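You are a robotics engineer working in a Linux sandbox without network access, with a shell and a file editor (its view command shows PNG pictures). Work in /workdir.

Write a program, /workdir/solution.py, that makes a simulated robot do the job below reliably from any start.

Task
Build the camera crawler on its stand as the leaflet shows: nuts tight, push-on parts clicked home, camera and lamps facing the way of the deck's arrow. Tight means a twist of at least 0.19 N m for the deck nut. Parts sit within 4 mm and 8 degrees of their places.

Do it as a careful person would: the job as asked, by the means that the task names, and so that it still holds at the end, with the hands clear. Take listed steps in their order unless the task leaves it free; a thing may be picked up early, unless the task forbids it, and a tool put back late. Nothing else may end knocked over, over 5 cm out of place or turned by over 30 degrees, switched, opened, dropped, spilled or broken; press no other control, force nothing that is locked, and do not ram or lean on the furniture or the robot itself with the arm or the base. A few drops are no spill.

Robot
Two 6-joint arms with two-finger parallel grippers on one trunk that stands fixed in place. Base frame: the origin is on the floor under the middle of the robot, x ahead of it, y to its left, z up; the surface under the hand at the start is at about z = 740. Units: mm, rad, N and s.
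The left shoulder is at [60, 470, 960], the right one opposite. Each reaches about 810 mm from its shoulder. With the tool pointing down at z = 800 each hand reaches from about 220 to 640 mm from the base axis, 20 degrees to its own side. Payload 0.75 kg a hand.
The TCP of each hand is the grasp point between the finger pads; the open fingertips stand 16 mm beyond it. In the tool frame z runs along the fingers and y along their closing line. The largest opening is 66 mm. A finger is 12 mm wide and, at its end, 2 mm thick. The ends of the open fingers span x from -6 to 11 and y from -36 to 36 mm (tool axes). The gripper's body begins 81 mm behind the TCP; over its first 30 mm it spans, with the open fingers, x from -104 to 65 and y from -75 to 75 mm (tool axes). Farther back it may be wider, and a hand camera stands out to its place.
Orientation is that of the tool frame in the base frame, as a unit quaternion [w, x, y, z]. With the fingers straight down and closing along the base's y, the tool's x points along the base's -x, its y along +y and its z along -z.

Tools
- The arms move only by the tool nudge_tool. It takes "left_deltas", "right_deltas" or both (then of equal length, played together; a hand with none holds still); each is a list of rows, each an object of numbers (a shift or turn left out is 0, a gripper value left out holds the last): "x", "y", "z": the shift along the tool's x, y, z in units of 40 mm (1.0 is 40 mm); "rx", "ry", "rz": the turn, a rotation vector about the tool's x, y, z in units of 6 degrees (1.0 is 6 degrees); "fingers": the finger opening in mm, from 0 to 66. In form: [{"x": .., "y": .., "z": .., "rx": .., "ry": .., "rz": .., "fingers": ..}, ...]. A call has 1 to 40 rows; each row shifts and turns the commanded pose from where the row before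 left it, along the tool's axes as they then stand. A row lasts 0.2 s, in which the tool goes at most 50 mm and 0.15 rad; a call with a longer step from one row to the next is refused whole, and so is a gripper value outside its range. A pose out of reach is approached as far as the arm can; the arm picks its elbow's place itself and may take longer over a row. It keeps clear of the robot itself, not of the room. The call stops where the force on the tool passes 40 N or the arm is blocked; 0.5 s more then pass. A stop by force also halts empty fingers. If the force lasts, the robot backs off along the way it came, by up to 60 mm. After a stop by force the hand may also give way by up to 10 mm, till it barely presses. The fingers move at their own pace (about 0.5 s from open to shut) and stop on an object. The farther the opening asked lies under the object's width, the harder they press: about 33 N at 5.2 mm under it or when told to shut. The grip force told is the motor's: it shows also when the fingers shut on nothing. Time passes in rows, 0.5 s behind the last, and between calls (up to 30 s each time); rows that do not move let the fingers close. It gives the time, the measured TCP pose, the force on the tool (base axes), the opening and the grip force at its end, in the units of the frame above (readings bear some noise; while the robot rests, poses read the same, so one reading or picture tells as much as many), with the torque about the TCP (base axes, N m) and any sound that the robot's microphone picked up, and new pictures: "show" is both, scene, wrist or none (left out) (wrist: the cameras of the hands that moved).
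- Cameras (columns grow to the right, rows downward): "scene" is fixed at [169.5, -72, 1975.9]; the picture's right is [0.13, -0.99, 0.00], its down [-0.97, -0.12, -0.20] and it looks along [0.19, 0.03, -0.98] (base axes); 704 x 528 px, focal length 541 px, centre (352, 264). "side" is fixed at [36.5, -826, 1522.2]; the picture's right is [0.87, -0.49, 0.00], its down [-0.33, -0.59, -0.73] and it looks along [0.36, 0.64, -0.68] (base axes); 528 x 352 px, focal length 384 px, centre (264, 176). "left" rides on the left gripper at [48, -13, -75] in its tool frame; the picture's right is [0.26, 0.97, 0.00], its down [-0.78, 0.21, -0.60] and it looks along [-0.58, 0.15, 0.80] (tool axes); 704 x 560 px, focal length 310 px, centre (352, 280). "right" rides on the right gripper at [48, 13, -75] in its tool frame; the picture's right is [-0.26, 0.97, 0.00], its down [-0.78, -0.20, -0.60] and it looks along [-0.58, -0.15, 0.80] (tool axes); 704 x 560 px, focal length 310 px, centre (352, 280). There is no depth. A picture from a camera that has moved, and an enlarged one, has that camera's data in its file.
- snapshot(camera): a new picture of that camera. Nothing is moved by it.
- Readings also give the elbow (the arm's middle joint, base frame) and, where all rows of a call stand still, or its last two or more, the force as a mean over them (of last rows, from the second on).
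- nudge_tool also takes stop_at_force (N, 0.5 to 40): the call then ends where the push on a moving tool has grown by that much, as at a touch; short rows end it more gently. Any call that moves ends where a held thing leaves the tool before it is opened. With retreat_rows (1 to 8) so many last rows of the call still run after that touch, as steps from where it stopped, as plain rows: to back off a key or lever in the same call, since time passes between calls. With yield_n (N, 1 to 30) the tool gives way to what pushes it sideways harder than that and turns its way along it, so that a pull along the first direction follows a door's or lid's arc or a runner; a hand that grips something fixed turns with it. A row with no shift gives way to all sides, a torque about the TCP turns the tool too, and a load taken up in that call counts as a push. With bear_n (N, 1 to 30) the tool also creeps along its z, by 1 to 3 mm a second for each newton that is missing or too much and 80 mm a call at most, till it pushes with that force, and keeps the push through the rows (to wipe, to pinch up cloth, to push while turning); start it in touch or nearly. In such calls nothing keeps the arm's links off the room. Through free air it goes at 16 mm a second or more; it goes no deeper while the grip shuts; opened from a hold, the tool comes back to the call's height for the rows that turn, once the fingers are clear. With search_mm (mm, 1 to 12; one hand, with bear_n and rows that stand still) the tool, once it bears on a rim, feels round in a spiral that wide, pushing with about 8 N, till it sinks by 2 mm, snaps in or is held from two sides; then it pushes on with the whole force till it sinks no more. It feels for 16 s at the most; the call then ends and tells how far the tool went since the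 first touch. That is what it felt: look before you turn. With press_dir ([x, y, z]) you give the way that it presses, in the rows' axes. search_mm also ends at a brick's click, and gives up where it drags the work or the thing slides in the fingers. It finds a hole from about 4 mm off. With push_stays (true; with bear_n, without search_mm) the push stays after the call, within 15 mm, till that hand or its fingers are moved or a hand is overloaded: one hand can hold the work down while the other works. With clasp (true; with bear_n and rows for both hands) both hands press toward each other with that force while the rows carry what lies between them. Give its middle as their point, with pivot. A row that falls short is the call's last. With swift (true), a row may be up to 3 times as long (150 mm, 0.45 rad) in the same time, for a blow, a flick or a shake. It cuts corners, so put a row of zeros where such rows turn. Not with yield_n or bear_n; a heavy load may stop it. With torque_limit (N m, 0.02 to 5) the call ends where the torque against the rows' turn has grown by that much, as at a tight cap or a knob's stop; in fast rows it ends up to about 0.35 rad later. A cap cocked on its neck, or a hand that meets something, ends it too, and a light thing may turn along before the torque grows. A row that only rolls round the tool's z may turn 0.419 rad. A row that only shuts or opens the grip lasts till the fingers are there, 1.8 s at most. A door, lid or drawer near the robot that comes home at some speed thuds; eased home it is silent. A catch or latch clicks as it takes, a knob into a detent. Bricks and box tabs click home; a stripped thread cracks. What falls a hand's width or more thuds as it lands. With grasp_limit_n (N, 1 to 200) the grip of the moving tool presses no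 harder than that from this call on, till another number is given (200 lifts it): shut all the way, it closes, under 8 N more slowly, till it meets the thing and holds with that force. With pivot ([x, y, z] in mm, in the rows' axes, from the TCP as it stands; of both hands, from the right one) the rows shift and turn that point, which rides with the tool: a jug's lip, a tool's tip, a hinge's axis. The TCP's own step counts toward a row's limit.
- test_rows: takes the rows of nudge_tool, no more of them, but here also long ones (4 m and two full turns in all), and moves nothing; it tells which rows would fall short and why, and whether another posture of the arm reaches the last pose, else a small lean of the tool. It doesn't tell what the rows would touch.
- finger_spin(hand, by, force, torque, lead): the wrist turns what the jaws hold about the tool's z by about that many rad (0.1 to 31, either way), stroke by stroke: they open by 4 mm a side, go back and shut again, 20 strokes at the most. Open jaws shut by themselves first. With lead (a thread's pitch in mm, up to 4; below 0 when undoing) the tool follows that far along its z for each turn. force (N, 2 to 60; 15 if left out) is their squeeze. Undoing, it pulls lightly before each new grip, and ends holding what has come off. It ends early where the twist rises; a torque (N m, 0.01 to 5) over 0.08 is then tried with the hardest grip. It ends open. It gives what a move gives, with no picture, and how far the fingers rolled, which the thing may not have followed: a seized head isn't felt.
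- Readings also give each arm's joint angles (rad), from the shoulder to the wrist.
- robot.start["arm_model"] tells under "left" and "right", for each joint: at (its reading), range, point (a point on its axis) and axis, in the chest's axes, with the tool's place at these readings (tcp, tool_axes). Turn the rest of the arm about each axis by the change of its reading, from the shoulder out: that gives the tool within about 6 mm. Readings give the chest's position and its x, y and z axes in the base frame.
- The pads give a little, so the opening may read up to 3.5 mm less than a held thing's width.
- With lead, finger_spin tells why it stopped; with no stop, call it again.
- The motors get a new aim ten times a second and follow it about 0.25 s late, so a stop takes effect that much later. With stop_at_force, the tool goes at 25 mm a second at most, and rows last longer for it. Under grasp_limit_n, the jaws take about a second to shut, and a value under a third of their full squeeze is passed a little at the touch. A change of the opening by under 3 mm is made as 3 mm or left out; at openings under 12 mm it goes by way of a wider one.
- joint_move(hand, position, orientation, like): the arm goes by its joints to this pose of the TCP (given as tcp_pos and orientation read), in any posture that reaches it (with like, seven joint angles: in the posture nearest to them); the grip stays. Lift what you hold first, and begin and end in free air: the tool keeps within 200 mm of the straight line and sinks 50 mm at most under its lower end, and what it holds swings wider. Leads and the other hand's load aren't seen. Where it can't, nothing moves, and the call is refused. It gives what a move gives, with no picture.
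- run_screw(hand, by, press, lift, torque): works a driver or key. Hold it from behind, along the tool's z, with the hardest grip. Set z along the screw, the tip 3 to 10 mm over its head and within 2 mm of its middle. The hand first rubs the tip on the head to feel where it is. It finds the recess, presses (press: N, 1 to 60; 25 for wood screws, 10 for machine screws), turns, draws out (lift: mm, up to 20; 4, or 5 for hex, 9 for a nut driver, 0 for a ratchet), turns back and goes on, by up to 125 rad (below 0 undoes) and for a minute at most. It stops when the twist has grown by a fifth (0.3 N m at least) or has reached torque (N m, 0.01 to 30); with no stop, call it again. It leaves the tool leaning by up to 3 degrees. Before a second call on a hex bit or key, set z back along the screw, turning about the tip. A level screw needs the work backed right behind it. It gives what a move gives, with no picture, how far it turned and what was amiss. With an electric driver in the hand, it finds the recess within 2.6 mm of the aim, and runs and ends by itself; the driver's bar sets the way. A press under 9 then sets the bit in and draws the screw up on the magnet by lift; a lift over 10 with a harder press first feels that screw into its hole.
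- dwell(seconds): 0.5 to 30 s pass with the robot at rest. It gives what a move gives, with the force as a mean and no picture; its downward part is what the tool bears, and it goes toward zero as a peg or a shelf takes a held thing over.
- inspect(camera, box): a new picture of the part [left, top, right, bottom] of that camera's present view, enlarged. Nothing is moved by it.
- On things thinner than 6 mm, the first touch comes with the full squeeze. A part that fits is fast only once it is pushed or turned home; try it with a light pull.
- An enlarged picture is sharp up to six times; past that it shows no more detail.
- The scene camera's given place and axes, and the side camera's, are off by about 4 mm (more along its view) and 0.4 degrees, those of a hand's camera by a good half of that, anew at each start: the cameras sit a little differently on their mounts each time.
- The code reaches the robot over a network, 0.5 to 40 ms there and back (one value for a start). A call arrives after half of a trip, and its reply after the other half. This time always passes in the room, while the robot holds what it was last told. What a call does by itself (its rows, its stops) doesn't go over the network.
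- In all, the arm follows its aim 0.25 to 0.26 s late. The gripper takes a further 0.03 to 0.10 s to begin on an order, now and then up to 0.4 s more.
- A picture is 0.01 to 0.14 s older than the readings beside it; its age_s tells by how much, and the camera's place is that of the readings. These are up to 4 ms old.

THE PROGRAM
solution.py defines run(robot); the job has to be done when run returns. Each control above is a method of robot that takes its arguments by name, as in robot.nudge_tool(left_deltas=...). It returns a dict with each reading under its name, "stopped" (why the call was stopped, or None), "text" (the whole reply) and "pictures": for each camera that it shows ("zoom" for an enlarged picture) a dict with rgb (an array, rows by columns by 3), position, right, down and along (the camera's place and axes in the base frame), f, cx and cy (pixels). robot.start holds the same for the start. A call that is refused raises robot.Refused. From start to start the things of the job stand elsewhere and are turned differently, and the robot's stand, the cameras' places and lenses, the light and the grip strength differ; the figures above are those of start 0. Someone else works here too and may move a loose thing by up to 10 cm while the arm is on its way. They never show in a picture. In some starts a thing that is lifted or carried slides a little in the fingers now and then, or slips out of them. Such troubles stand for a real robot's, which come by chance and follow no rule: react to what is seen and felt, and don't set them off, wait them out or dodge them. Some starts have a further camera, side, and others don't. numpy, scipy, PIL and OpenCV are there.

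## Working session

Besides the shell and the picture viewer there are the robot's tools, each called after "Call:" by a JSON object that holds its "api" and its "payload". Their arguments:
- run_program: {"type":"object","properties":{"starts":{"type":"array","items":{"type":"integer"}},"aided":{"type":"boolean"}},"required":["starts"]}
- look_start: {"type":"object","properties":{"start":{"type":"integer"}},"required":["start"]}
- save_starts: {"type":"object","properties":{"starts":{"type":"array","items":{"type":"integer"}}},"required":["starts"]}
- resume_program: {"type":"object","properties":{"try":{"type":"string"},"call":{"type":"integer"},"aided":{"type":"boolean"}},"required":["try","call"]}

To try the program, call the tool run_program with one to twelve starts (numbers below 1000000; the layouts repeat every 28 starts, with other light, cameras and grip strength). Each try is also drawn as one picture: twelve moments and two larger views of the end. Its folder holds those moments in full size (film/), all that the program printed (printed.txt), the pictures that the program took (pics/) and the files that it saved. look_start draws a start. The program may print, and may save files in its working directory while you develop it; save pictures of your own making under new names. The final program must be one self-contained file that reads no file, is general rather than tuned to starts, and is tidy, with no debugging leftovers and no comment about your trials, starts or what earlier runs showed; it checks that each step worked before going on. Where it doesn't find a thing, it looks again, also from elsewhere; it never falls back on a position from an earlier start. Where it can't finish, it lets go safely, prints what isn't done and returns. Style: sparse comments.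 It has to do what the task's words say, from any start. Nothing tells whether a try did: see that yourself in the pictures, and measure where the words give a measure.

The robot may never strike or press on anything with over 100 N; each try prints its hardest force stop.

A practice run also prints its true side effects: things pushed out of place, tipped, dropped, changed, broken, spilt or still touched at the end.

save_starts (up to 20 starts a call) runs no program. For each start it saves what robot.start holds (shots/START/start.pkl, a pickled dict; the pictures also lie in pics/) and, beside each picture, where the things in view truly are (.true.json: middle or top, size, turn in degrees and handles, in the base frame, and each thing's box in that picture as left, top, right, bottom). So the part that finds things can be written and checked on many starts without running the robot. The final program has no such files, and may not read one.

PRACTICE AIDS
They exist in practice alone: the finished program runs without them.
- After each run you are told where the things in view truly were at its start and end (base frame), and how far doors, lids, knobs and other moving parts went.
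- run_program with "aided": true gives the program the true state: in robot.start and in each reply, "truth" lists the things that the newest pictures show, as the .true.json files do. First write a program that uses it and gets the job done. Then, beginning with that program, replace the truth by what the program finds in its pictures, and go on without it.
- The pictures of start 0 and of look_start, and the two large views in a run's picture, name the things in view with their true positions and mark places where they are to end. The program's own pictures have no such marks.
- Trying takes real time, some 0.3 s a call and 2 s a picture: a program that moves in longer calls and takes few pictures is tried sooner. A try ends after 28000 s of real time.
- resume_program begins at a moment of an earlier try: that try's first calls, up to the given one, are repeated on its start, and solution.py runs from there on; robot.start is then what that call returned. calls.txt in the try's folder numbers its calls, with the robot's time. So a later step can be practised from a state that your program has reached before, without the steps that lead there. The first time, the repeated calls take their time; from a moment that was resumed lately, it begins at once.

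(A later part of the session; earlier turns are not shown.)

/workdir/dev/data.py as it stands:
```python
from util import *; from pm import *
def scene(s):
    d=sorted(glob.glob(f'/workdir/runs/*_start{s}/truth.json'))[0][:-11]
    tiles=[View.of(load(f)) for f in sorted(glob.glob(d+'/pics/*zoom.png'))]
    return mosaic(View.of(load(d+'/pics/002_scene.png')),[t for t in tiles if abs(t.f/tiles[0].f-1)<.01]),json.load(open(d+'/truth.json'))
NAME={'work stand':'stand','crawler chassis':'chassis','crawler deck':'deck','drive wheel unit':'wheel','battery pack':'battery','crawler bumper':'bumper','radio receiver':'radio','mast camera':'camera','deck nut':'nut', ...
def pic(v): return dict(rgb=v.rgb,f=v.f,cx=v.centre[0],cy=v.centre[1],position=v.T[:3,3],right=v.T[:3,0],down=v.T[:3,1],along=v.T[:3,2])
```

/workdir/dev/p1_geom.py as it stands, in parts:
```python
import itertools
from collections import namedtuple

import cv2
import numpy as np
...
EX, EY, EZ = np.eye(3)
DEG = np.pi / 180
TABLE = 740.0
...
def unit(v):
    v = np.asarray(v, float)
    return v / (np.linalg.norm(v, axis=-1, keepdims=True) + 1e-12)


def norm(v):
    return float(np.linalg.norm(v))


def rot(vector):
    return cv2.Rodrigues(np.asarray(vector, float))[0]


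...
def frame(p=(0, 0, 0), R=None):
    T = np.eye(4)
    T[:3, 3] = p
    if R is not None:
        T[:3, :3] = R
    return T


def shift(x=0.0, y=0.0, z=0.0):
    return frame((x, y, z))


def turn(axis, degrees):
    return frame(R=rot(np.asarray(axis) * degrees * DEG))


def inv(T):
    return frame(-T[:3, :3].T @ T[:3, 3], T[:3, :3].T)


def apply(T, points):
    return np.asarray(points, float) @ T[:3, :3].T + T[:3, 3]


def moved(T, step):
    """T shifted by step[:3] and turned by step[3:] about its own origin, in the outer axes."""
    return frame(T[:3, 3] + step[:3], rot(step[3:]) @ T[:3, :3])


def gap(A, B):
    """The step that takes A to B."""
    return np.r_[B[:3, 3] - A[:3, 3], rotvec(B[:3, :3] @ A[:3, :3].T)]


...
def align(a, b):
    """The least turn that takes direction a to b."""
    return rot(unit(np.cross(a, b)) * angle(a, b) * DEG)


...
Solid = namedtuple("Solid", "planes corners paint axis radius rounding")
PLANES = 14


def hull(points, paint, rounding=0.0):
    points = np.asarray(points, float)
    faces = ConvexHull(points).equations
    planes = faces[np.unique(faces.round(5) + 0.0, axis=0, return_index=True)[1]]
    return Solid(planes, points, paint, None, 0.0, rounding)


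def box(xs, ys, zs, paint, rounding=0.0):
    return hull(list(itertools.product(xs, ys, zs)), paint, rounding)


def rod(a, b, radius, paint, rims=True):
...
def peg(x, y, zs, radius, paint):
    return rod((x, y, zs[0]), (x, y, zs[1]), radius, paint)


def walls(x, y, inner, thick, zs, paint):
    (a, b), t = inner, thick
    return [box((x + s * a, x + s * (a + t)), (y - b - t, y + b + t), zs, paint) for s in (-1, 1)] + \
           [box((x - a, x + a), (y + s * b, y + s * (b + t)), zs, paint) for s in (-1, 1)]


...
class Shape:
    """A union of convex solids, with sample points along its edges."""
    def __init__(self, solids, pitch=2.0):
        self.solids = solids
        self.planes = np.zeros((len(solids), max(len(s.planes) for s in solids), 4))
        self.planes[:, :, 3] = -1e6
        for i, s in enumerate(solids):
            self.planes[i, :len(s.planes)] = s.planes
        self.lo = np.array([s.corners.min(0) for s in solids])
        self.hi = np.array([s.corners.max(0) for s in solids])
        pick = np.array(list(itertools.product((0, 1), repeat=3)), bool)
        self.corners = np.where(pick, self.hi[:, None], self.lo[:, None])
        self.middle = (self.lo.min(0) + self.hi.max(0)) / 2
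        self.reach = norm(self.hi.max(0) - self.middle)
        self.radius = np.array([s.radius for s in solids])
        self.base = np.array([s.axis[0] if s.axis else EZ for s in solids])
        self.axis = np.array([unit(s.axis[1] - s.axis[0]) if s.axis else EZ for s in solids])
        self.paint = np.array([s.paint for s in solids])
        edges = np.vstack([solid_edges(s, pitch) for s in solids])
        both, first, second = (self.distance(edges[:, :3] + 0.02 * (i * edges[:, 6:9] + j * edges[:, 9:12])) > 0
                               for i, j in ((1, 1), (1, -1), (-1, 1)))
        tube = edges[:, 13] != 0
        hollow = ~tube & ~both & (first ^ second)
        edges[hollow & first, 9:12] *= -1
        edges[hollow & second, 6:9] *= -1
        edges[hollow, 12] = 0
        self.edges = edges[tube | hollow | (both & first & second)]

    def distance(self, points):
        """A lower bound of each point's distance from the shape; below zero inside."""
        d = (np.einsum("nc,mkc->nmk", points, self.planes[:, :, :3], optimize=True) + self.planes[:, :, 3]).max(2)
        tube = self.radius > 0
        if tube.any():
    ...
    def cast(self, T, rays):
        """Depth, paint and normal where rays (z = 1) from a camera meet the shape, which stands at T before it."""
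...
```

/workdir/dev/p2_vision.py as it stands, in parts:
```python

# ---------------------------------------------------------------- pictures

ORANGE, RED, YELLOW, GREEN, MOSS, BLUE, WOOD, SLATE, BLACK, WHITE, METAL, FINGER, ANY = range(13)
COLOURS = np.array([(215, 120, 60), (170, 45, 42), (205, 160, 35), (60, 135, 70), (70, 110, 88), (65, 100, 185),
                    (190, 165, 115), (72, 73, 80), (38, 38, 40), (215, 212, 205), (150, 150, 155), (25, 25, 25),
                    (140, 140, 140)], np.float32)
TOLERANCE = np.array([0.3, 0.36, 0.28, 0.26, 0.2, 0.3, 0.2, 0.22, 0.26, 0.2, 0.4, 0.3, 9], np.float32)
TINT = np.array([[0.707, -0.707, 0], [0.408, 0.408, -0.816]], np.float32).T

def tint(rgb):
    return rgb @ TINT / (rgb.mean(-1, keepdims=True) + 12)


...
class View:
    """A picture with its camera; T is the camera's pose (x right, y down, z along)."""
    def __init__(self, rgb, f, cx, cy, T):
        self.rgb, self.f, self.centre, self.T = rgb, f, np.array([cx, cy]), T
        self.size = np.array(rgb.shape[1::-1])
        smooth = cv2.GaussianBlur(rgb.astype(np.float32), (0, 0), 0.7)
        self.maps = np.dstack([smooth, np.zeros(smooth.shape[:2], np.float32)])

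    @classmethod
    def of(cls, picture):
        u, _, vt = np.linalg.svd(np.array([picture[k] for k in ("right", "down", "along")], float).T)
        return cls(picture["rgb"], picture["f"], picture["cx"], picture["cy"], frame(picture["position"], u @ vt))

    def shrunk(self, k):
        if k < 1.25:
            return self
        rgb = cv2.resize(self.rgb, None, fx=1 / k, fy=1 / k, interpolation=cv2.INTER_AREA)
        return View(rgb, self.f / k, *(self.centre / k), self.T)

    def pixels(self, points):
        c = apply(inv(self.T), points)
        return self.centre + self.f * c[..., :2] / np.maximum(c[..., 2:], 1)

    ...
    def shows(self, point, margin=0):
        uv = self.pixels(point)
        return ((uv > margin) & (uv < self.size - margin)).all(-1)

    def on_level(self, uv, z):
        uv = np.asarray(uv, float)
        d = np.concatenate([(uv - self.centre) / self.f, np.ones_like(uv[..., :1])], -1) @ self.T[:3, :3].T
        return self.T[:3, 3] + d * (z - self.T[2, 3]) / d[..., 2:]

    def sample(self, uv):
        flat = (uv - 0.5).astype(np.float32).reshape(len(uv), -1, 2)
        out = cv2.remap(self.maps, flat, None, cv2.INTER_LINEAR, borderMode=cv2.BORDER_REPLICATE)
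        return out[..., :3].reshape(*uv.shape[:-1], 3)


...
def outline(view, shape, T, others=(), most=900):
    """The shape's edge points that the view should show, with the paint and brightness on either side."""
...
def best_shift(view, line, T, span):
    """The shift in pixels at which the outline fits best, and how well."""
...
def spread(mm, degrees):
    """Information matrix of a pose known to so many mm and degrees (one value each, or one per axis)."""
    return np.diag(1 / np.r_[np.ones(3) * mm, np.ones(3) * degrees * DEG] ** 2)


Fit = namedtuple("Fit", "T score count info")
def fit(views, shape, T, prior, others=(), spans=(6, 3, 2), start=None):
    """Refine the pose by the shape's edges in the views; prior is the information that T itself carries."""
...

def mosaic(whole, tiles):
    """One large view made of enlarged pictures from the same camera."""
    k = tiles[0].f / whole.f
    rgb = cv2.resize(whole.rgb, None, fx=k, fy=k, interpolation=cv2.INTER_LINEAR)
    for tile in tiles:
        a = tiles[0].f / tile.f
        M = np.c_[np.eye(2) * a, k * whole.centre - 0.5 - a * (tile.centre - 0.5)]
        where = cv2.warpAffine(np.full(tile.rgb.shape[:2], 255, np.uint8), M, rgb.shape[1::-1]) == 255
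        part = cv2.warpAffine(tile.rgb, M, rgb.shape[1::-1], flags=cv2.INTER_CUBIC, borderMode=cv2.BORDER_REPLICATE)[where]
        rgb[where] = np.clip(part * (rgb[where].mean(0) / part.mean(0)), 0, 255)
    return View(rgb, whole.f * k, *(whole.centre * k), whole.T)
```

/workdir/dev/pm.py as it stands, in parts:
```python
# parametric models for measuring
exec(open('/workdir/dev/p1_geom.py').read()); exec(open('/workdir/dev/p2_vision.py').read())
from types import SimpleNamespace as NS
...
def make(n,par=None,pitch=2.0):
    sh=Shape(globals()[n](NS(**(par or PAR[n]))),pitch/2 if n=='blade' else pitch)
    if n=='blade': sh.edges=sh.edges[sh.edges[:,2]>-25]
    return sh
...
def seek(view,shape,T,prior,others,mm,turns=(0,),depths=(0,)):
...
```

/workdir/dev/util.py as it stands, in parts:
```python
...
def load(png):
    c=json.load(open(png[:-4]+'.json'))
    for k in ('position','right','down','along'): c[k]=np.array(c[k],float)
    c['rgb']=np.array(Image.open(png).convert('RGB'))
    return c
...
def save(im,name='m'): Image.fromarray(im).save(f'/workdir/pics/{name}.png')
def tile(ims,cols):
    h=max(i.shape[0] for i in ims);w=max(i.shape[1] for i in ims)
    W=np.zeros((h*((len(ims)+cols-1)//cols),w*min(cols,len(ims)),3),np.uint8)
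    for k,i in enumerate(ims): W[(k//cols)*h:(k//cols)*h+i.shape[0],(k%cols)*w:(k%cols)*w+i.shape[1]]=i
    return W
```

View /workdir/pics/m.png

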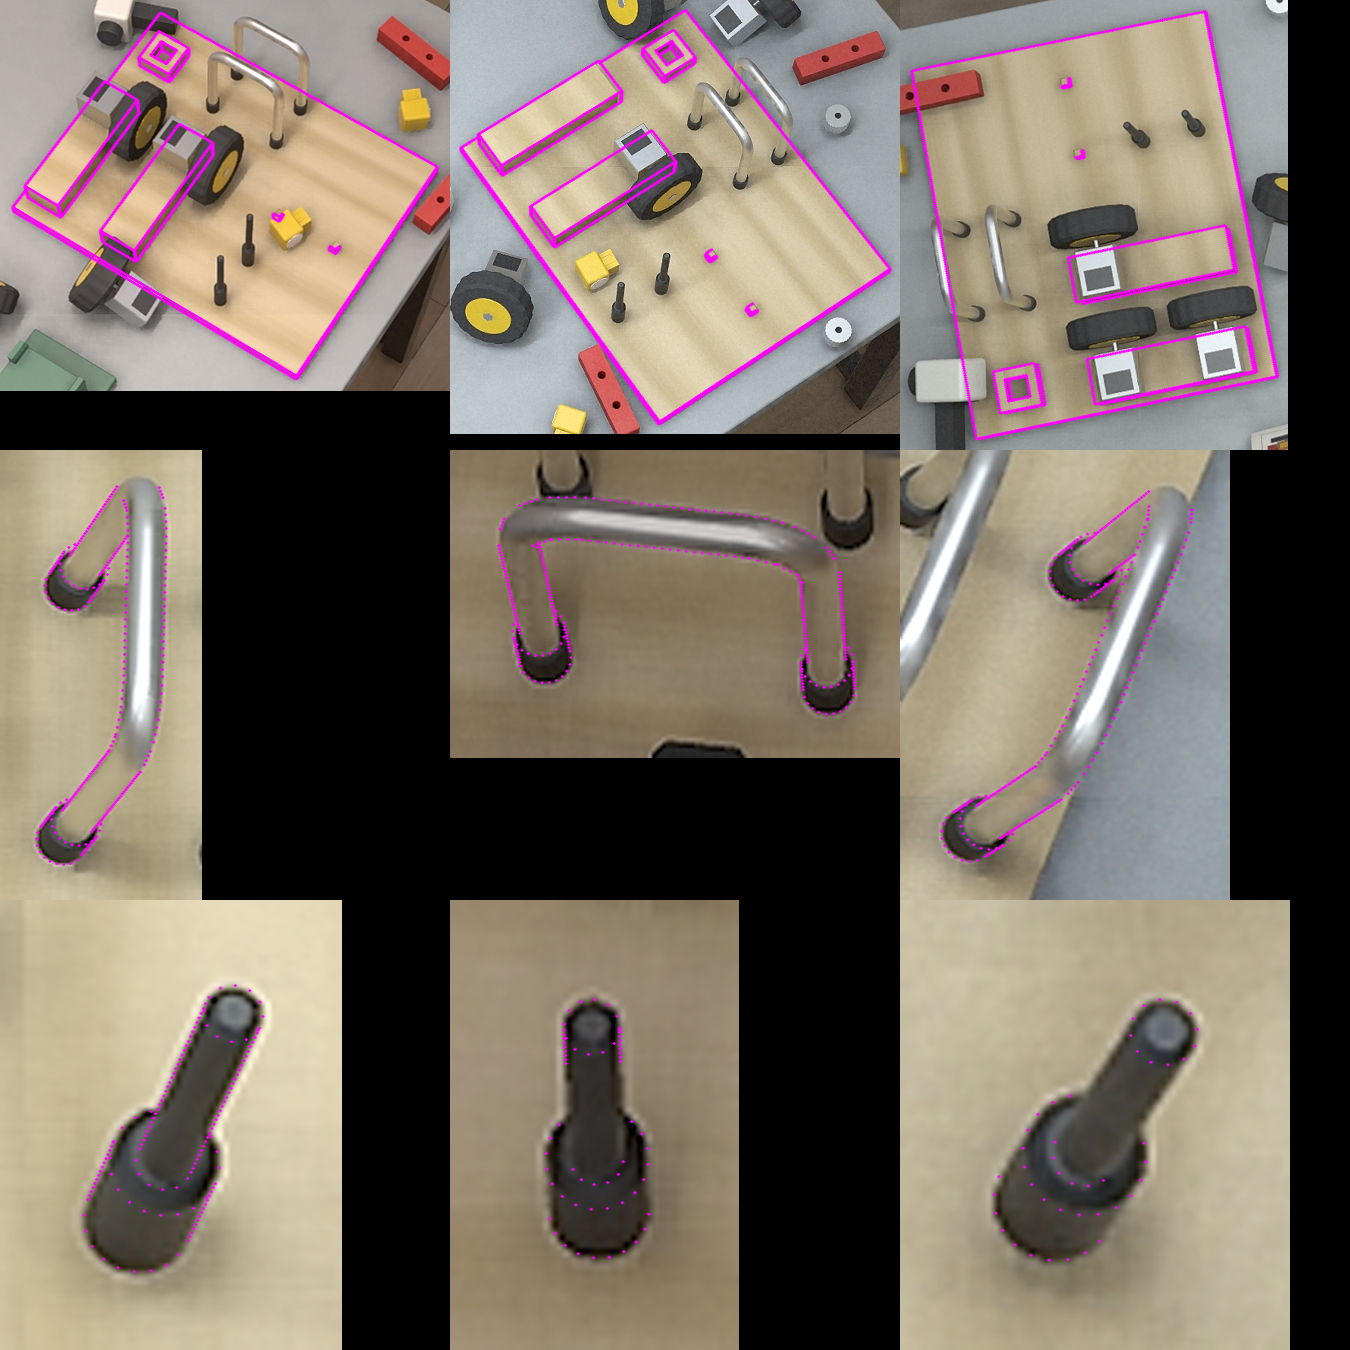

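```bash
cd /workdir/dev; cat > t16.py <<'E'
from data import *; import pickle
sc=pickle.load(open('obs_scene.pkl','rb')); print({n:len(o) for n,o in sc.items()})
cols={}; tabs=[]
for s in range(14):
    v,tr=scene(s); v=v.shrunk(2)
    X,Y=np.meshgrid(np.arange(340,680,6.),np.arange(-450,700,6.)); P=np.c_[X.ravel(),Y.ravel(),0*X.ravel()+740]
    c=v.sample(v.pixels(P)); t=tint(c); k=(np.linalg.norm(t,axis=1)<.2)&(c.mean(1)>70); tab=np.median(c[k],0); tabs.append(tab)
    g=np.array([150,155,162])/tab
    cols.setdefault('table',[]).append(c[k]*g); k=np.linalg.norm(t-TINTS[WOOD],axis=1)<.15; cols.setdefault('wood',[]).append(c[k]*g)
    for n in sc:
        sh=make(n)
        for o in sc[n]:
            if o[0]!=s: continue
            T=o[1]; uv=v.pixels(apply(T,sh.middle))+np.mgrid[-70:70,-70:70].reshape(2,-1).T
            d,p,nn=cast([(sh,T)],v.T,np.c_[(uv-v.centre)/v.f,np.ones(len(uv))]); p=p.reshape(140,140)
            for q in np.unique(p):
                m=cv2.erode((p==q).astype(np.uint8),np.ones((3,3))).ravel()>0
                if q!=ANY and m.any(): cols.setdefault((n,int(q)),[]).append(v.sample(uv[m])*g)
print(np.array(tabs).astype(int).tolist())
for k,c in cols.items():
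    c=np.vstack(c); t=tint(c); print(k,len(c),np.median(c,0).astype(int),'tint',np.median(t,0),np.percentile(np.linalg.norm(t-np.median(t,0),axis=1),[50,90,98]),'lum',np.percentile(c.mean(1),[2,10,50,90,98]).astype(int))
ims=[]
for s in range(40):
    f=f'/workdir/shots/{s}/pics/000_side.png'
    if os.path.exists(f) and len(ims)<4: ims.append(load(f)['rgb'])
save(tile(ims,2))
E
python3 t16.py
```

```text
Traceback (most recent call last):
  File "/workdir/dev/t16.py", line 1, in <module>
    from data import *; import pickle
    ^^^^^^^^^^^^^^^^^^
  File "/workdir/dev/data.py", line 1, in <module>
    from util import *; from pm import *
                        ^^^^^^^^^^^^^^^^
  File "/workdir/dev/pm.py", line 116, in <module>
    PAR[n].update({k:v for k,v in p.items() if k in PAR[n]})
    ~~~^^^
KeyError: 'rack'
```

View /workdir/pics/m.png

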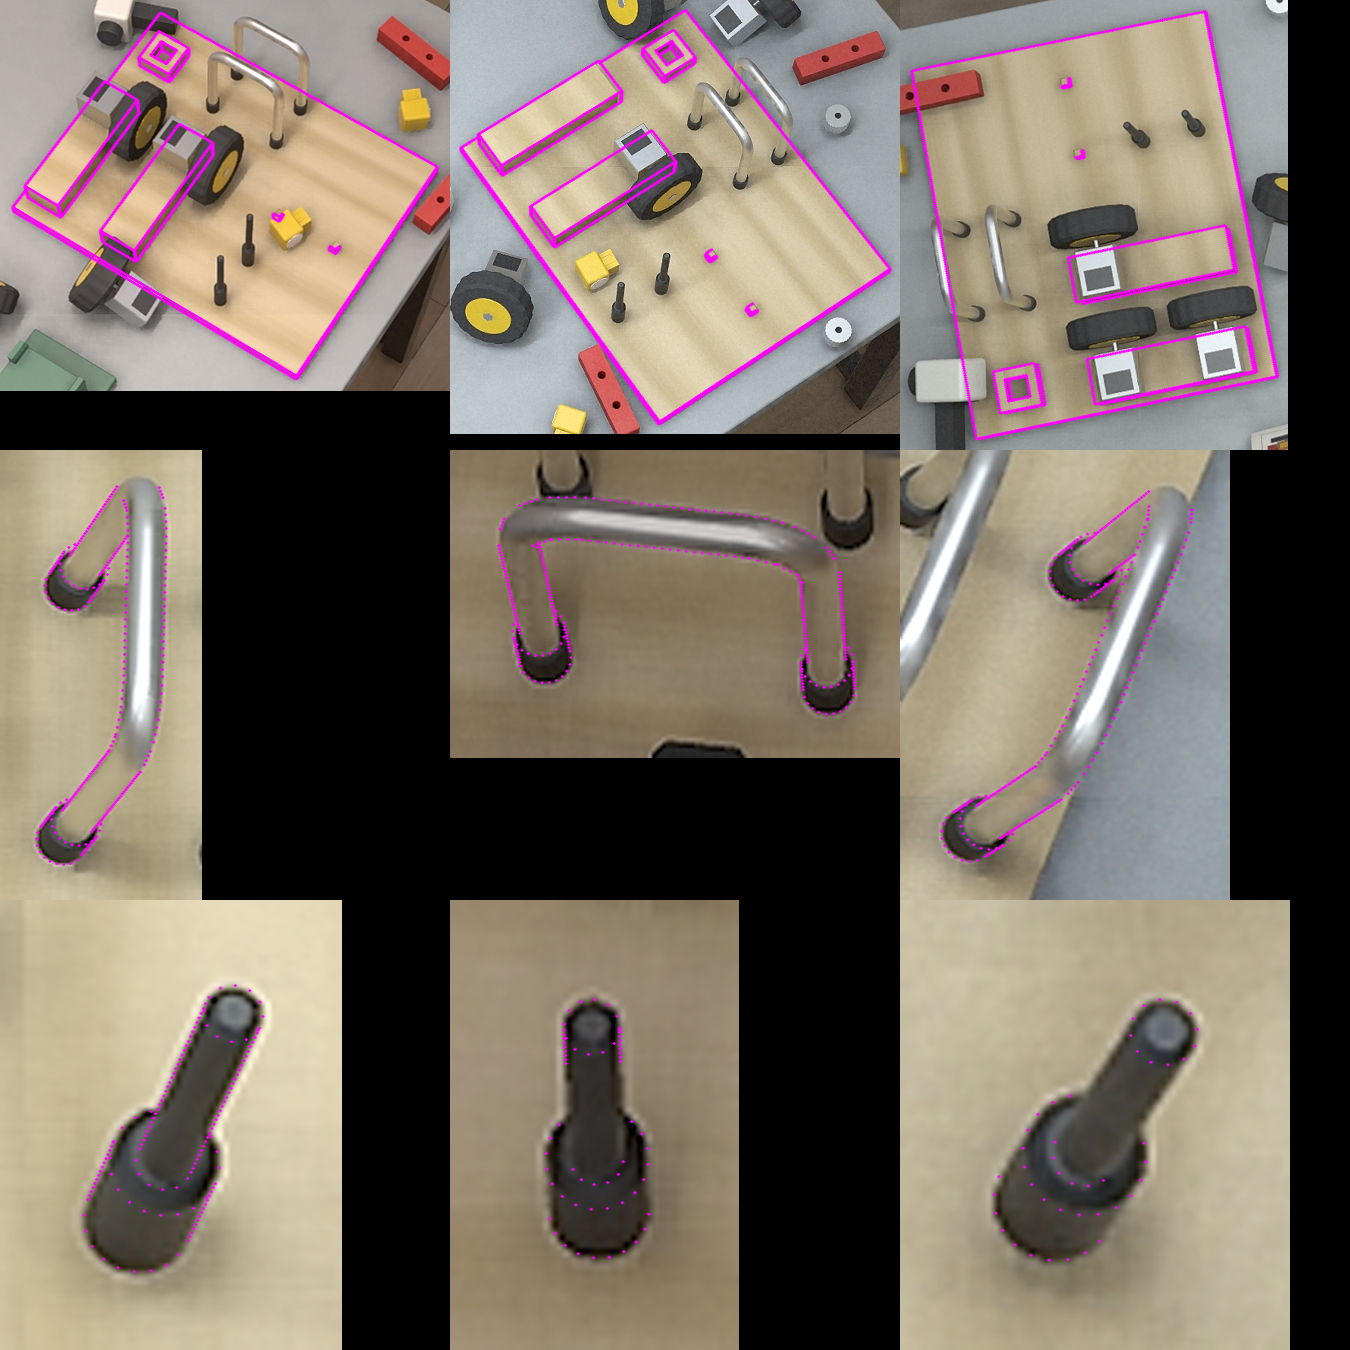

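```bash
cd /workdir/dev; sed -i 's/        PAR\[n\].update({k:v for k,v in p.items() if k in PAR\[n\]})/        PAR.setdefault(n,{}).update(p)/' pm.py; python3 t16.py
```

```text
{'stand': 14, 'chassis': 14, 'deck': 14, 'wheel': 47, 'battery': 13, 'bumper': 26, 'radio': 12, 'camera': 11, 'lamp': 0, 'nut': 28, 'antenna': 0, 'bar': 28}
[[168, 181, 183], [175, 181, 185], [169, 168, 172], [162, 173, 173], [173, 170, 168], [180, 174, 170], [157, 167, 171], [108, 108, 111], [177, 180, 180], [151, 162, 156], [177, 179, 176], [139, 145, 144], [155, 160, 165], [170, 167, 161]]
table 90639 [150 155 162] tint [-0.02 -0.05] [0.01 0.13 0.23] lum [ 75 102 156 168 185]
wood 46601 [175 155 123] tint [0.09 0.21] [0.02 0.06 0.11] lum [ 49  96 151 178 189]
('stand', 4) 91073 [ 92 120 110] tint [-0.16 -0.02] [0.03 0.07 0.08] lum [ 46  72 107 122 130]
('chassis', 7) 97365 [75 78 86] tint [-0.02 -0.08] [0.01 0.07 0.12] lum [ 28  44  80  99 105]
('chassis', 10) 2613 [130 130 138] tint [-0.01 -0.05] [0.02 0.06 0.1 ] lum [ 52  57 133 202 226]
('deck', 0) 98999 [217 137  85] tint [0.37 0.46] [0.06 0.14 0.22] lum [ 85 127 147 158 163]
('deck', 8) 567 [63 53 51] tint [0.11 0.1 ] [0.13 0.33 0.45] lum [28 33 55 80 86]
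('deck', 9) 693 [225 229 239] tint [ 0.   -0.02] [0.03 0.06 0.07] lum [210 216 232 250 276]
('deck', 10) 284 [154 125 109] tint [0.14 0.16] [0.14 0.46 0.65] lum [ 79  86 129 182 192]
('wheel', 2) 5249 [120  92  31] tint [0.19 0.62] [0.09 0.25 0.38] lum [ 48  54  84 118 134]
('wheel', 8) 41472 [44 44 46] tint [-0.   -0.03] [0.02 0.08 0.19] lum [16 27 44 59 96]
('wheel', 10) 16096 [147 149 157] tint [-0.01 -0.04] [0.02 0.25 0.29] lum [ 59  88 151 219 238]
('bumper', 1) 20396 [162  50  49] tint [0.78 0.47] [0.04 0.11 0.2 ] lum [ 40  52  87  98 108]
('bumper', 8) 157 [51  9  9] tint [0.82 0.49] [0.06 0.19 0.66] lum [11 14 23 31 43]
('radio', 3) 5453 [ 94 162 110] tint [-0.34  0.11] [0.05 0.25 0.3 ] lum [ 56  74 122 177 201]
('camera', 8) 4582 [49 49 52] tint [-0.01 -0.04] [0.01 0.08 0.16] lum [24 30 50 80 83]
('camera', 9) 9411 [204 203 203] tint [ 0. -0.] [0.01 0.06 0.1 ] lum [ 85 110 203 235 269]
('nut', 8) 57 [79 77 81] tint [-0.01 -0.04] [0.03 0.12 0.16] lum [ 37  47  79  99 104]
('nut', 10) 3992 [209 212 219] tint [-0.   -0.03] [0.02 0.05 0.16] lum [104 129 214 253 276]
('bar', 8) 1108 [49 45 41] tint [0.06 0.13] [0.04 0.1  0.14] lum [ 24  28  45  87 129]
('bar', 10) 10834 [131 119 104] tint [0.03 0.03] [0.09 0.21 0.23] lum [ 88  99 117 193 225]
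('battery', 5) 14671 [111 137 208] tint [-0.12 -0.41] [0.07 0.24 0.52] lum [ 73 117 152 174 202]
```

View /workdir/pics/m.png

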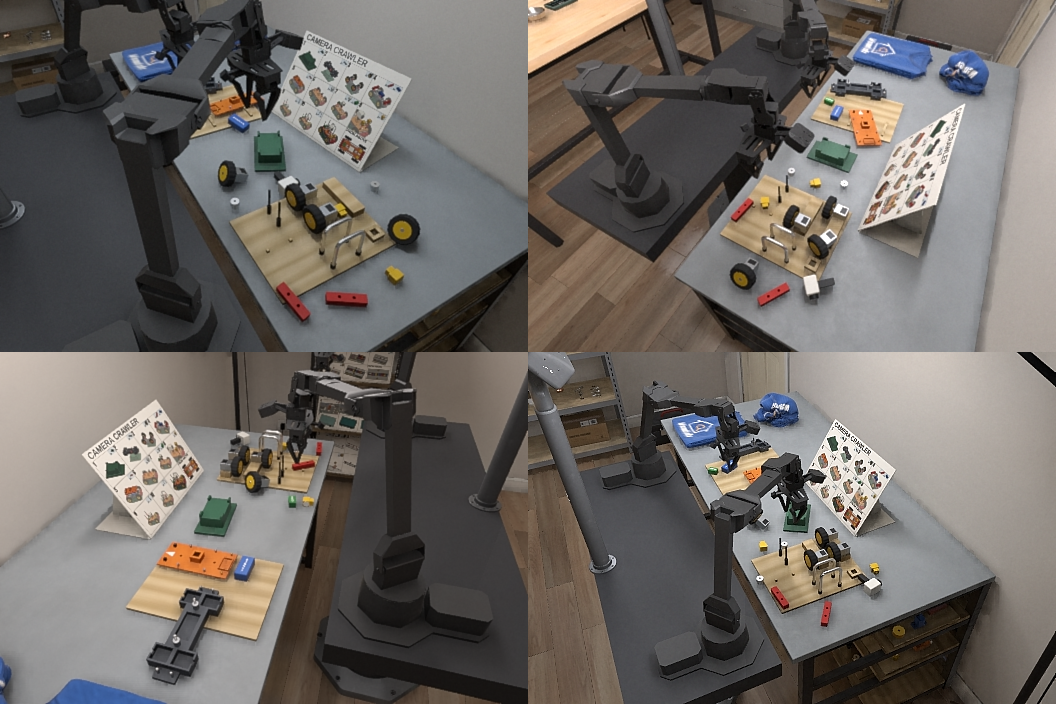

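```bash
cd /workdir/dev; python3 - <<'E'
from data import *
v=View.of(load('../start0/pics/000_scene.png'))
a,b=v.on_level([(266,163.5),(438,159)],742); print(a,b,norm(a-b))
for z in (950,975,1000,1025):
    c,d=v.on_level([(246,42),(454,37)],z); print(z,c,d,norm(c-d),norm(c-a))
import pickle
res=pickle.load(open('o10.pkl','rb')); O=[o for s in res for o in res[s] if o['n']=='deck' and o['z']]
ims=[]
for o in O[:6]:
    z=o['z']; T=fit([z.shrunk(z.f/o['v'].f/2)],make('deck'),o['F'].T,spread(3,1),o['oth'],spans=(4,3)).T
    for zz in (10,):
        X,Y=np.meshgrid(np.arange(-105,-60,.1),np.arange(-30,30,.1)); P=apply(T,np.stack([X,Y,0*X+zz],-1)); im=z.sample(z.pixels(P)).astype(np.uint8)
        for k in range(50,450,50): cv2.line(im,(k,0),(k,600),(0,0,255)) if k in (100,350) else 0
        ims.append(im)
save(tile(ims,3))
E
```

```text
[632.92 197.   742.  ] [ 697.34 -213.94  742.  ] 415.9663758477125
950 [817.17 236.35 950.  ] [ 884.68 -197.13  950.  ] 438.7042470127667 280.64372807458585
975 [801.39 228.83 975.  ] [ 867.25 -194.08  975.  ] 428.01353039777587 289.2820533171985
1000 [ 785.6   221.32 1000.  ] [ 849.82 -191.03 1000.  ] 417.3228137827849 300.7797103246442
1025 [ 769.82  213.8  1025.  ] [ 832.39 -187.98 1025.  ] 406.63209716779403 314.8235782502467
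```

View /workdir/pics/m.png

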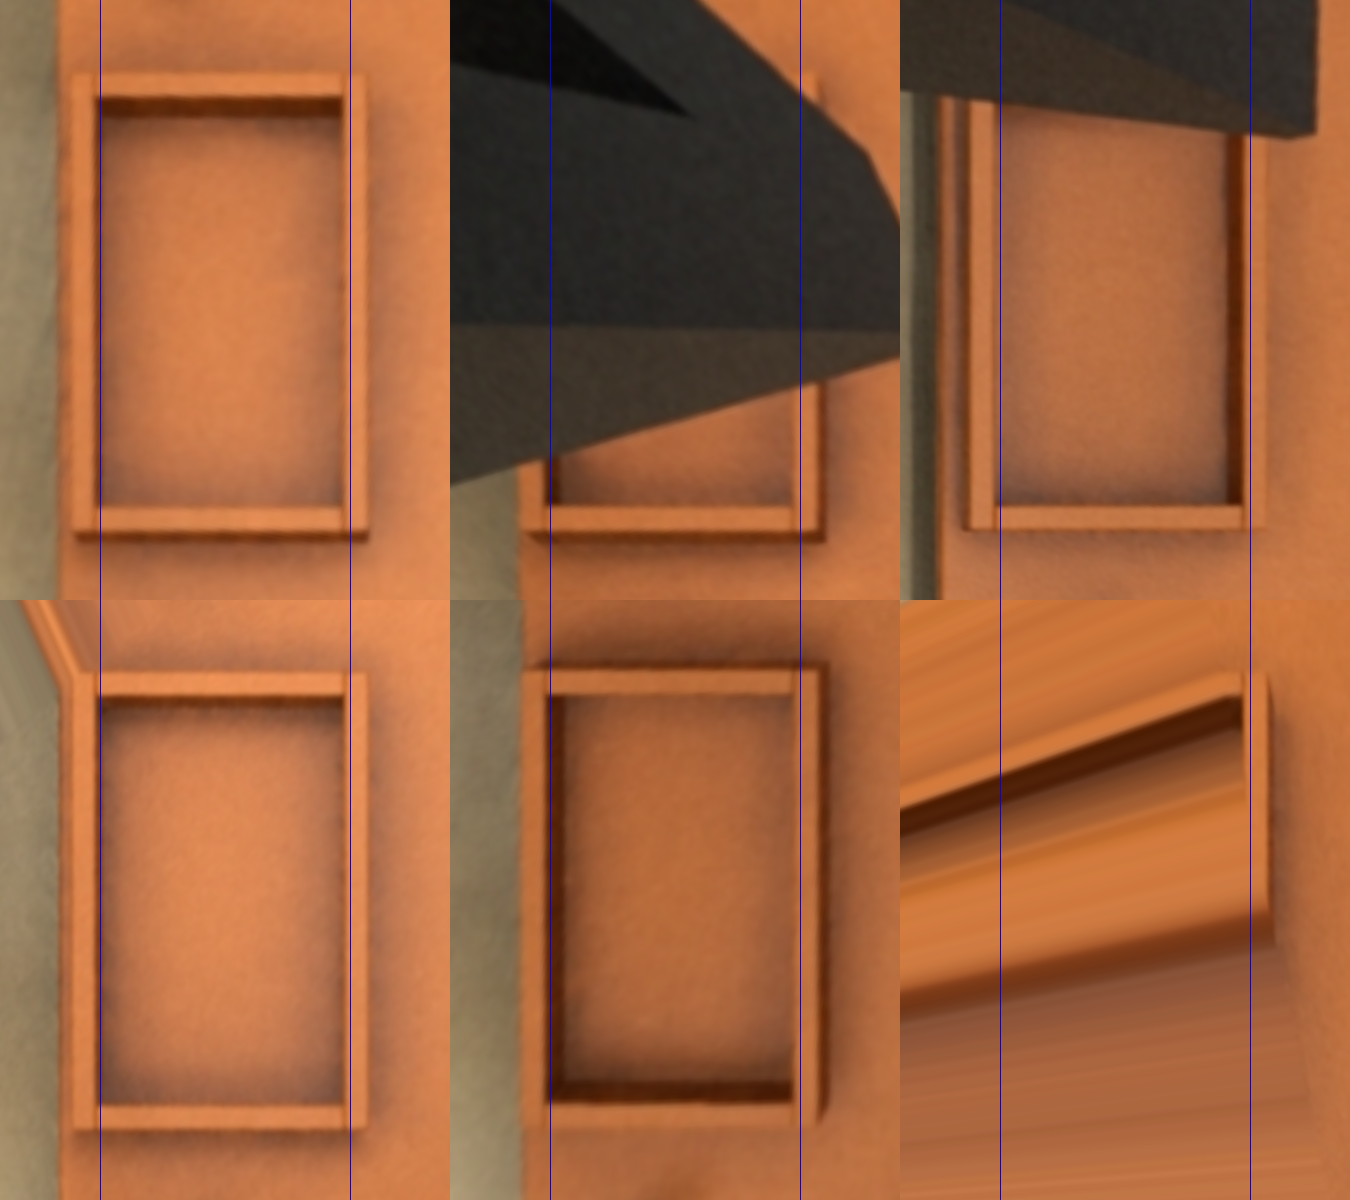

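```bash
cd /workdir/dev; mkdir -p old; cp p1_geom.py p2_vision.py p3_kin.py old/; sed -i "s#/workdir/dev/p\([123]\)_#/workdir/dev/old/p\1_#g" pm.py; python3 - <<'E'
s=open('p1_geom.py').read()
i=s.index('# ---------------------------------------------------------------- pictures') if '- pictures' in s else len(s)
print(len(s),i)
s=s.replace('PLANES = 14\n','')
s=s.replace('''        self.edges = edges[tube | hollow | (both & first & second)]
''','''        self.edges = edges[tube | hollow | (both & first & second)]
        lines = edges[edges[:, 13] > 0]
        across = unit(np.cross(lines[:, 3:6], (0.01, 1, 0.01))) * lines[:, 13:]
        self.skin = np.vstack([edges[~tube & both, :3]] + [lines[:, :3] + s * d for s in (-1, 1)
                                                           for d in (across, np.cross(across, lines[:, 3:6]))])
''')
open('p1_geom.py','w').write(s)
s=open('p2_vision.py').read()
s=s.replace('''    def of(cls, picture):
        u, _, vt = np.linalg.svd(np.array([picture[k] for k in ("right", "down", "along")], float).T)
        return cls(picture["rgb"], picture["f"], picture["cx"], picture["cy"], frame(picture["position"], u @ vt))
''','''    def of(cls, picture, gains=1.0):
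        u, _, vt = np.linalg.svd(np.array([picture[k] for k in ("right", "down", "along")], float).T)
        rgb = np.clip(picture["rgb"] * np.float32(gains) + 0.5, 0, 255).astype(np.uint8)
        return cls(rgb, picture["f"], picture["cx"], picture["cy"], frame(picture["position"], u @ vt))

    @cached_property
    def smooth(self):
        return cv2.GaussianBlur(cv2.cvtColor(self.rgb, cv2.COLOR_RGB2RGBA).astype(np.float32), (0, 0), 0.7)

    def cut(self, point, mm):
        """The part of the view within so many mm of that point."""
        uv, r = self.pixels(point), mm / self.grain(point)
        lo = np.clip(uv - r, 0, self.size - 8).astype(int)
        hi = np.clip(uv + r, lo + 8, self.size).astype(int)
        return View(self.rgb[lo[1]:hi[1], lo[0]:hi[0]], self.f, *(self.centre - lo), self.T)

    def rays(self, uv):
        uv = np.asarray(uv, float)
        return np.concatenate([(uv - self.centre) / self.f, np.ones_like(uv[..., :1])], -1)

    def render(self, things):
        """The paint that each pixel shows of these (shape, pose) pairs."""
        paints = np.full(self.rgb.shape[:2], ANY)
        depths = np.full(paints.shape, np.inf)
        for shape, T in things:
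            uv = self.pixels(apply(T, shape.corners.reshape(-1, 3)))
            (u0, v0), (u1, v1) = (np.clip(a, 0, self.size).astype(int) for a in (uv.min(0), uv.max(0) + 1))
            v, u = np.mgrid[v0:v1, u0:u1].reshape(2, -1)
            depth, paint, _ = shape.cast(inv(self.T) @ T, self.rays(np.c_[u, v] + 0.5))
            k = depth < depths[v, u]
            depths[v[k], u[k]], paints[v[k], u[k]] = depth[k], paint[k]
        return paints
''')
s=s.replace('''        smooth = cv2.GaussianBlur(rgb.astype(np.float32), (0, 0), 0.7)
        self.maps = np.dstack([smooth, np.zeros(smooth.shape[:2], np.float32)])
''','')
s=s.replace('cv2.remap(self.maps,','cv2.remap(self.smooth,')
s=s.replace('''        uv = np.asarray(uv, float)
        d = np.concatenate([(uv - self.centre) / self.f, np.ones_like(uv[..., :1])], -1) @ self.T[:3, :3].T
''','''        d = self.rays(uv) @ self.T[:3, :3].T
''')
a=s.index('ORANGE, RED'); b=s.index('TOLERANCE')
s=s[:a]+'''ORANGE, RED, YELLOW, GREEN, MOSS, BLUE, WOOD, SLATE, BLACK, WHITE, METAL, FINGER, ANY = range(13)
COLOURS = np.array([(215, 125, 68), (165, 47, 45), (200, 158, 40), (72, 145, 88), (75, 110, 95), (80, 112, 190),
                    (180, 158, 120), (72, 74, 81), (38, 38, 40), (210, 209, 207), (150, 151, 157), (25, 25, 25),
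                    (140, 140, 140)], np.float32)
TABLE_GREY = np.array([150, 155, 162], np.float32)
'''+s[b:]
a=s.index('def mosaic')
s=s[:a]+'''def seek(view, shape, T, prior, others, mm, turns=(0,), depths=(0,)):
    """Like fit, from a guess that may be so many mm off; turns and depths are further guesses along the line of sight."""
    middle = apply(T, shape.middle)
    view = view.cut(middle, 1.5 * shape.reach + 2 * mm + 10)
    fine, sight = view.grain(middle), unit(middle - view.T[:3, 3])
    rough = view.shrunk(mm / 11 / fine)
    grain, best = rough.grain(middle), Fit(T, 0.0, 0.0, prior)
    for degrees, depth in itertools.product(turns, depths):
        start = frame(middle + sight * depth, rot(sight * degrees * DEG)) @ shift(*-middle) @ T
        line = outline(rough, shape, start, others)
        if len(line.weight) > 7:
            step = best_shift(rough, line, start, int(np.ceil(mm / grain)))[0]
            start = moved(start, np.r_[rough.T[:3, :2] @ step * grain, 0, 0, 0])
            best = max(best, fit([rough], shape, T, prior, others, (4, 3), start), key=lambda f: f.score)
    while best.count and grain > 1.2 * fine:
        grain = max(grain / 2.5, fine)
        best = fit([view.shrunk(grain / fine)], shape, T, prior, others, (5, 3), best.T)
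    return best


def white_balance(view):
    """Gains that give the table its usual grey."""
    x, y = np.mgrid[330:680:5, -450:700:5].reshape(2, -1)
    points = np.c_[x, y, np.full(len(x), TABLE)]
    points = points[view.shows(points, 3)]
    if len(points) < 200:
        return np.ones(3)
    rgb = view.sample(view.pixels(points))
    rgb = rgb[np.linalg.norm(tint(rgb) - tint(TABLE_GREY), axis=1) < 0.17]
    if len(rgb) < 100:
        return np.ones(3)
    level = rgb.mean(1)
    return TABLE_GREY / np.median(rgb[level > 0.6 * np.percentile(level, 85)], axis=0)


'''+s[a:]
open('p2_vision.py','w').write(s)
s=open('p1_geom.py').read()
s=s.replace('from collections import namedtuple\n','from collections import namedtuple\nfrom functools import cached_property\n')
open('p1_geom.py','w').write(s)
E
tail -5 p1_geom.py; head -12 p2_vision.py
cat > p4_parts.py <<'E'


# ---------------------------------------------------------------- the kit

BOTH = (-1, 1)
PAD = np.array([3.6, 0.0, 9.0])


def pin(x, y, zs, radius, tip):
    return [rod((x, y, zs[0]), (x, y, zs[1] - 1.5), radius, METAL, False), peg(x, y, (zs[1] - 0.9, zs[1]), tip, METAL)]


def stand_solids():
    solids = [box((-85, 85), (-48, 48), (0, 12), MOSS, 2), box((-55, 55), (-36, 36), (12, 45.5), MOSS)]
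    for i, j in itertools.product(BOTH, BOTH):
        levels = ((45.5, 55, 28.8), (52, 55, 28.8), (56, 53.5, 31))
        solids.append(hull([(i * x, j * y, z) for z, end, face in levels for x in (34, end) for y in (face, 36)], MOSS))
    return solids


def chassis_solids():
    solids, wall = [box((-35.6, 35.6), (-18.1, 18.1), (0, 12.4), SLATE)], (0, 24)
    for i in BOTH:
        solids += [box((-35.6, 35.6), (i * 18.1, i * 28), wall, SLATE), box((i * 35.6, i * 56), (-28, 28), wall, SLATE),
                   box((i * 56, i * 60.4), (-49.5, 49.5), wall, SLATE), box((i * 95.6, i * 100), (-49.5, 49.5), wall, SLATE),
                   box((i * 60.4, i * 95.6), (-4.4, 4.4), wall, SLATE), box((i * 100, i * 125), (-26, 26), (0, 8), SLATE),
                   peg(i * 50, 0, (24, 42), 7.3, METAL), *pin(i * 50, 0, (42, 60), 2.9, 1.9)]
        for j in BOTH:
            side = (j * 45.6, j * 49.5)
            solids += [box((i * 60.4, i * 95.6), (j * 4.4, j * 45.6), (0, 8.3), SLATE),
                       box((i * 60.4, i * 73.4), side, wall, SLATE), box((i * 82.6, i * 95.6), side, wall, SLATE),
                       box((i * 73.4, i * 82.6), side, (0, 15.2), SLATE), *pin(i * 113, j * 16, (8, 23.5), 2.9, 1.7)]
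    return solids


def deck_solids():
    solids = [box((-100, 100), (-48, 48), (0, 4), ORANGE), *walls(0, 0, (9.4, 9.4), 5.9, (4, 22), ORANGE),
              *walls(-83, 0, (12.4, 20.4), 2.4, (4, 10), ORANGE),
              hull([(x, y, z) for x, y in ((72, 9.4), (72, -9.4), (97.3, 0)) for z in (3, 4.1)], WHITE)]
    for i in BOTH:
        solids += [peg(i * 50, 0, (3.5, 4.05), 3.8, BLACK), *pin(-86, i * 38, (4, 15.5), 2.6, 1.3),
                   *pin(38, i * 40, (4, 15.2), 3, 1.6), *pin(-38, i * 40, (4, 15.2), 3, 1.6),
                   hull([(82 + a * h, i * 30 + b * h, z) for h, z in ((4, 4), (4, 13), (2.7, 15))
                         for a in BOTH for b in BOTH], BLACK)]
    return solids


def bar_solids():
    half = [(38, 0, 19)] + [(21 + 17 * np.cos(a), 0, 76.5 + 17 * np.sin(a)) for a in np.linspace(0, np.pi / 2, 4)]
    path = half + [(-x, y, z) for x, y, z in half[::-1]]
    return [peg(i * 38, 0, (0, 19), 6.9, BLACK) for i in BOTH] + [rod(a, b, 5, METAL, False) for a, b in zip(path, path[1:])]


def rack_solids():
    return [box((-168, 168), (-134.5, 134.5), (0, 9), WOOD), *walls(132, -88, (9.5, 9.5), 9, (9, 24), WOOD),
            *(box((x, x + 40), (-22, 118), (9, 31), WOOD) for x in (30, 120)),
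            *(box((x - 3.6, x + 3.6), (-3.6, 3.6), (9, 19), WOOD) for x in (-62, -128))]


def leaflet_solids():
    def plate(half, low, high, proud, paint):
        return hull([(0.5 * s + t, y, 0.866 * s + 3) for s in (low, high) for y in (-half, half) for t in (-proud, 2)], paint)

    return [plate(210, 0, 297, 0, WHITE)]


def leans(centre, axis, width, pad=PAD):
    """Tool poses that pinch at centre along axis, from all round it, each with the width between the pads."""
    R = np.c_[np.cross(axis, np.roll(axis, 1)), axis, np.roll(axis, 1)]
    return [(frame(centre, R) @ turn(EY, degrees) @ turn(EZ, roll) @ shift(*-pad), width)
            for degrees in range(0, 360, 15) for roll in (0, 180)]


def spins(step):
    return [turn(EZ, degrees) for degrees in range(0, 360, step)]


class Kind:
    """A kind of thing. It looks the same in its twin poses and can lie with each of its rests pointing up."""

    def __init__(self, name, solids, count=1, key=None, twins=spins(360), rests=(EZ,), grips=(), pitch=2.0):
        self.name, self.count, self.key, self.twins = name, count, key, np.array(twins)
        self.shape = Shape(solids, pitch)
        self.rests = [self.resting(unit(up)) for up in rests]
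        self.grips = np.array([T for T, _ in grips])
        self.widths = np.array([width for _, width in grips])

    def resting(self, up):
        T = frame(R=align(up, EZ) if up[2] > -0.999 else rot(EX * np.pi))
        return shift(*-apply(T, self.shape.middle)[:2], -apply(T, self.shape.skin)[:, 2].min()) @ T

    def twin_near(self, T, guess):
        return min(T @ self.twins, key=lambda S: norm(gap(S, guess) * (1, 1, 1, 50, 50, 50)))


def propped(x, z, degrees):
    return np.array([x, np.tan(degrees * DEG), z])


SIX_WAYS = (EZ, EY, -EY, EX, -EX, -EZ)
LEAFLET = Kind("leaflet", leaflet_solids(), key=WHITE, pitch=6)
RACK = Kind("parts rack", rack_solids(), key=WOOD, pitch=4)
BOARD = Kind("board", [box((-167, 167), (-128, 128), (0, 9), WOOD),
                       *(box((x - 5, x + 5), (-106, -22), (9, 18), WOOD) for x in (-8, 132))], key=WOOD, pitch=4)
STAND = Kind("stand", stand_solids(), key=MOSS, twins=spins(180),
             grips=[g for j in BOTH for g in leans((44, j * 32.4, 54.2), EY, 7.2)])
CHASSIS = Kind("chassis", chassis_solids(), key=SLATE, twins=spins(180), grips=leans((0, 0, 13), EY, 56))
DECK = Kind("deck", deck_solids(), key=ORANGE, grips=leans((0, 0, 14.5), EY, 30.6) + leans((0, 0, 14.5), EX, 30.6))
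WHEEL = Kind("wheel unit", [box((-17, 17), (-20, 20), (-16, 16), METAL), box((-12.2, 12.2), (-16.8, 1.9), (15, 16.2), BLACK),
                            rod((0, 31.6, 0), (0, 51.6, 0), 38, BLACK), rod((0, 30.9, 0), (0, 52.3, 0), 22, YELLOW),
                            rod((0, 20, 0), (0, 31.6, 0), 2, METAL)], 4, BLACK,
             rests=(propped(0, 1, 26), propped(1, 0, 25), propped(-1, 0, 25), propped(0, -1, 26), -EY, EY),
             grips=leans((0, 2, 9.5), EX, 34) + leans((0, 0, 0), EX, 34) + leans((0, 0, 0), EZ, 32))
BATTERY = Kind("battery", [box((-35, 35), (-17.5, 17.5), (-13.3, 13.3), BLUE, 2)], key=BLUE, twins=spins(180),
               rests=(EZ, EY, EX), grips=leans((0, 0, 7), EY, 35) + leans((0, 0, 0), EY, 35) + leans((0, 0, 0), EZ, 26.6))
RECEIVER = Kind("receiver", [box((-12, 12), (-20, 20), (-12, 12), GREEN, 2)], key=GREEN, twins=spins(180), rests=(EZ, EY),
                grips=leans((0, 0, 3), EY, 40) + leans((0, 0, 3), EX, 24))
BUMPER = Kind("bumper", [box((-11, 11), (-45, 45), (0, 20), RED), *(peg(0, j * 16, (-0.05, 20.05), 3.6, BLACK) for j in BOTH)],
              2, RED, twins=spins(180) + [shift(z=20) @ turn(axis, 180) for axis in (EX, EY)], rests=(EZ, EX, EY),
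              grips=leans((0, 0, 20), EX, 22) + leans((0, 0, 10), EX, 22) + leans((0, 0, 10), EZ, 20)
              + leans((0, 34, 10), EZ, 20))
CAMERA = Kind("mast camera", [box((-9, 9), (-9, 9), (0, 46), BLACK), box((-26, 22), (-20, 20), (46, 82), WHITE, 3.5),
                              rod((22, 0, 64), (34, 0, 64), 13, BLACK)], key=BLACK, rests=SIX_WAYS,
              grips=leans((0, 0, 64), EY, 40) + leans((4, 0, 64), EX, 60) + leans((0, 0, 35), EX, 18))
LAMP = Kind("lamp", [*walls(0, 0, (4.5, 4.5), 4.5, (0, 12), YELLOW), box((-14, 14), (-12, 12), (12, 36), YELLOW, 2.5),
                     rod((13, 0, 24), (15, 0, 24), 9.3, METAL)], 2, YELLOW, rests=SIX_WAYS,
            grips=leans((0, 0, 24), EY, 24) + leans((0.5, 0, 24), EX, 29))
NUT = Kind("deck nut", [peg(0, 0, (0, 11), 9, METAL), peg(0, 0, (11, 25), 12.3, METAL), peg(0, 0, (-0.05, 25.05), 3.3, BLACK)],
           2, twins=spins(15), rests=(EZ, EX, -EZ), grips=leans((0, 0, 17), EY, 24.6, np.array([0, 0, 7.0])), pitch=1.5)
ANTENNA = Kind("antenna", [peg(0, 0, (0, 30), 6.5, BLACK), peg(0, 0, (30, 93.5), 3.3, BLACK)], 2, BLACK, twins=spins(15),
               rests=(EZ, EX), grips=leans((0, 0, 21), EY, 13))
BAR = Kind("roll bar", bar_solids(), 2, BLACK, twins=spins(180), rests=(EZ, EY),
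           grips=leans((0, 0, 93.5), EY, 10, np.array([3.6, 0, 6.0])) + leans((38, 0, 45), EX, 10))
FIXTURES = (LEAFLET, RACK, BOARD)
KINDS = (*FIXTURES, STAND, DECK, CHASSIS, BATTERY, RECEIVER, BUMPER, WHEEL, LAMP, CAMERA, BAR, ANTENNA, NUT)
RACK_PLACES = {BAR: [shift(22.5, y, 9) for y in (-68, -114)], ANTENNA: [shift(-62, y, 9) for y in (108.5, 58.5)]}


class Thing:
    def __init__(self, kind, T):
        self.kind, self.shape, self.T = kind, kind.shape, T
        self.seat = None

    @property
    def middle(self):
        return apply(self.T, self.shape.middle)
E
```

```text
8354 8354
            t0[k], t1[k] = np.maximum(t0[k], first), np.minimum(t1[k], (-b + root) / a)
        hit = np.flatnonzero((t0 < t1) & (t0 > 1))
        hit = hit[np.argsort(-t0[hit], kind="stable")]
        depth[i[hit]], paint[i[hit]], normal[i[hit]] = t0[hit], self.paint[j[hit]], n[hit] @ T[:3, :3].T
        return depth, paint, normal


# ---------------------------------------------------------------- pictures

ORANGE, RED, YELLOW, GREEN, MOSS, BLUE, WOOD, SLATE, BLACK, WHITE, METAL, FINGER, ANY = range(13)
COLOURS = np.array([(215, 125, 68), (165, 47, 45), (200, 158, 40), (72, 145, 88), (75, 110, 95), (80, 112, 190),
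                    (180, 158, 120), (72, 74, 81), (38, 38, 40), (210, 209, 207), (150, 151, 157), (25, 25, 25),
                    (140, 140, 140)], np.float32)
TABLE_GREY = np.array([150, 155, 162], np.float32)
TOLERANCE = np.array([0.3, 0.36, 0.28, 0.26, 0.2, 0.3, 0.2, 0.22, 0.26, 0.2, 0.4, 0.3, 9], np.float32)
TINT = np.array([[0.707, -0.707, 0], [0.408, 0.408, -0.816]], np.float32).T
```

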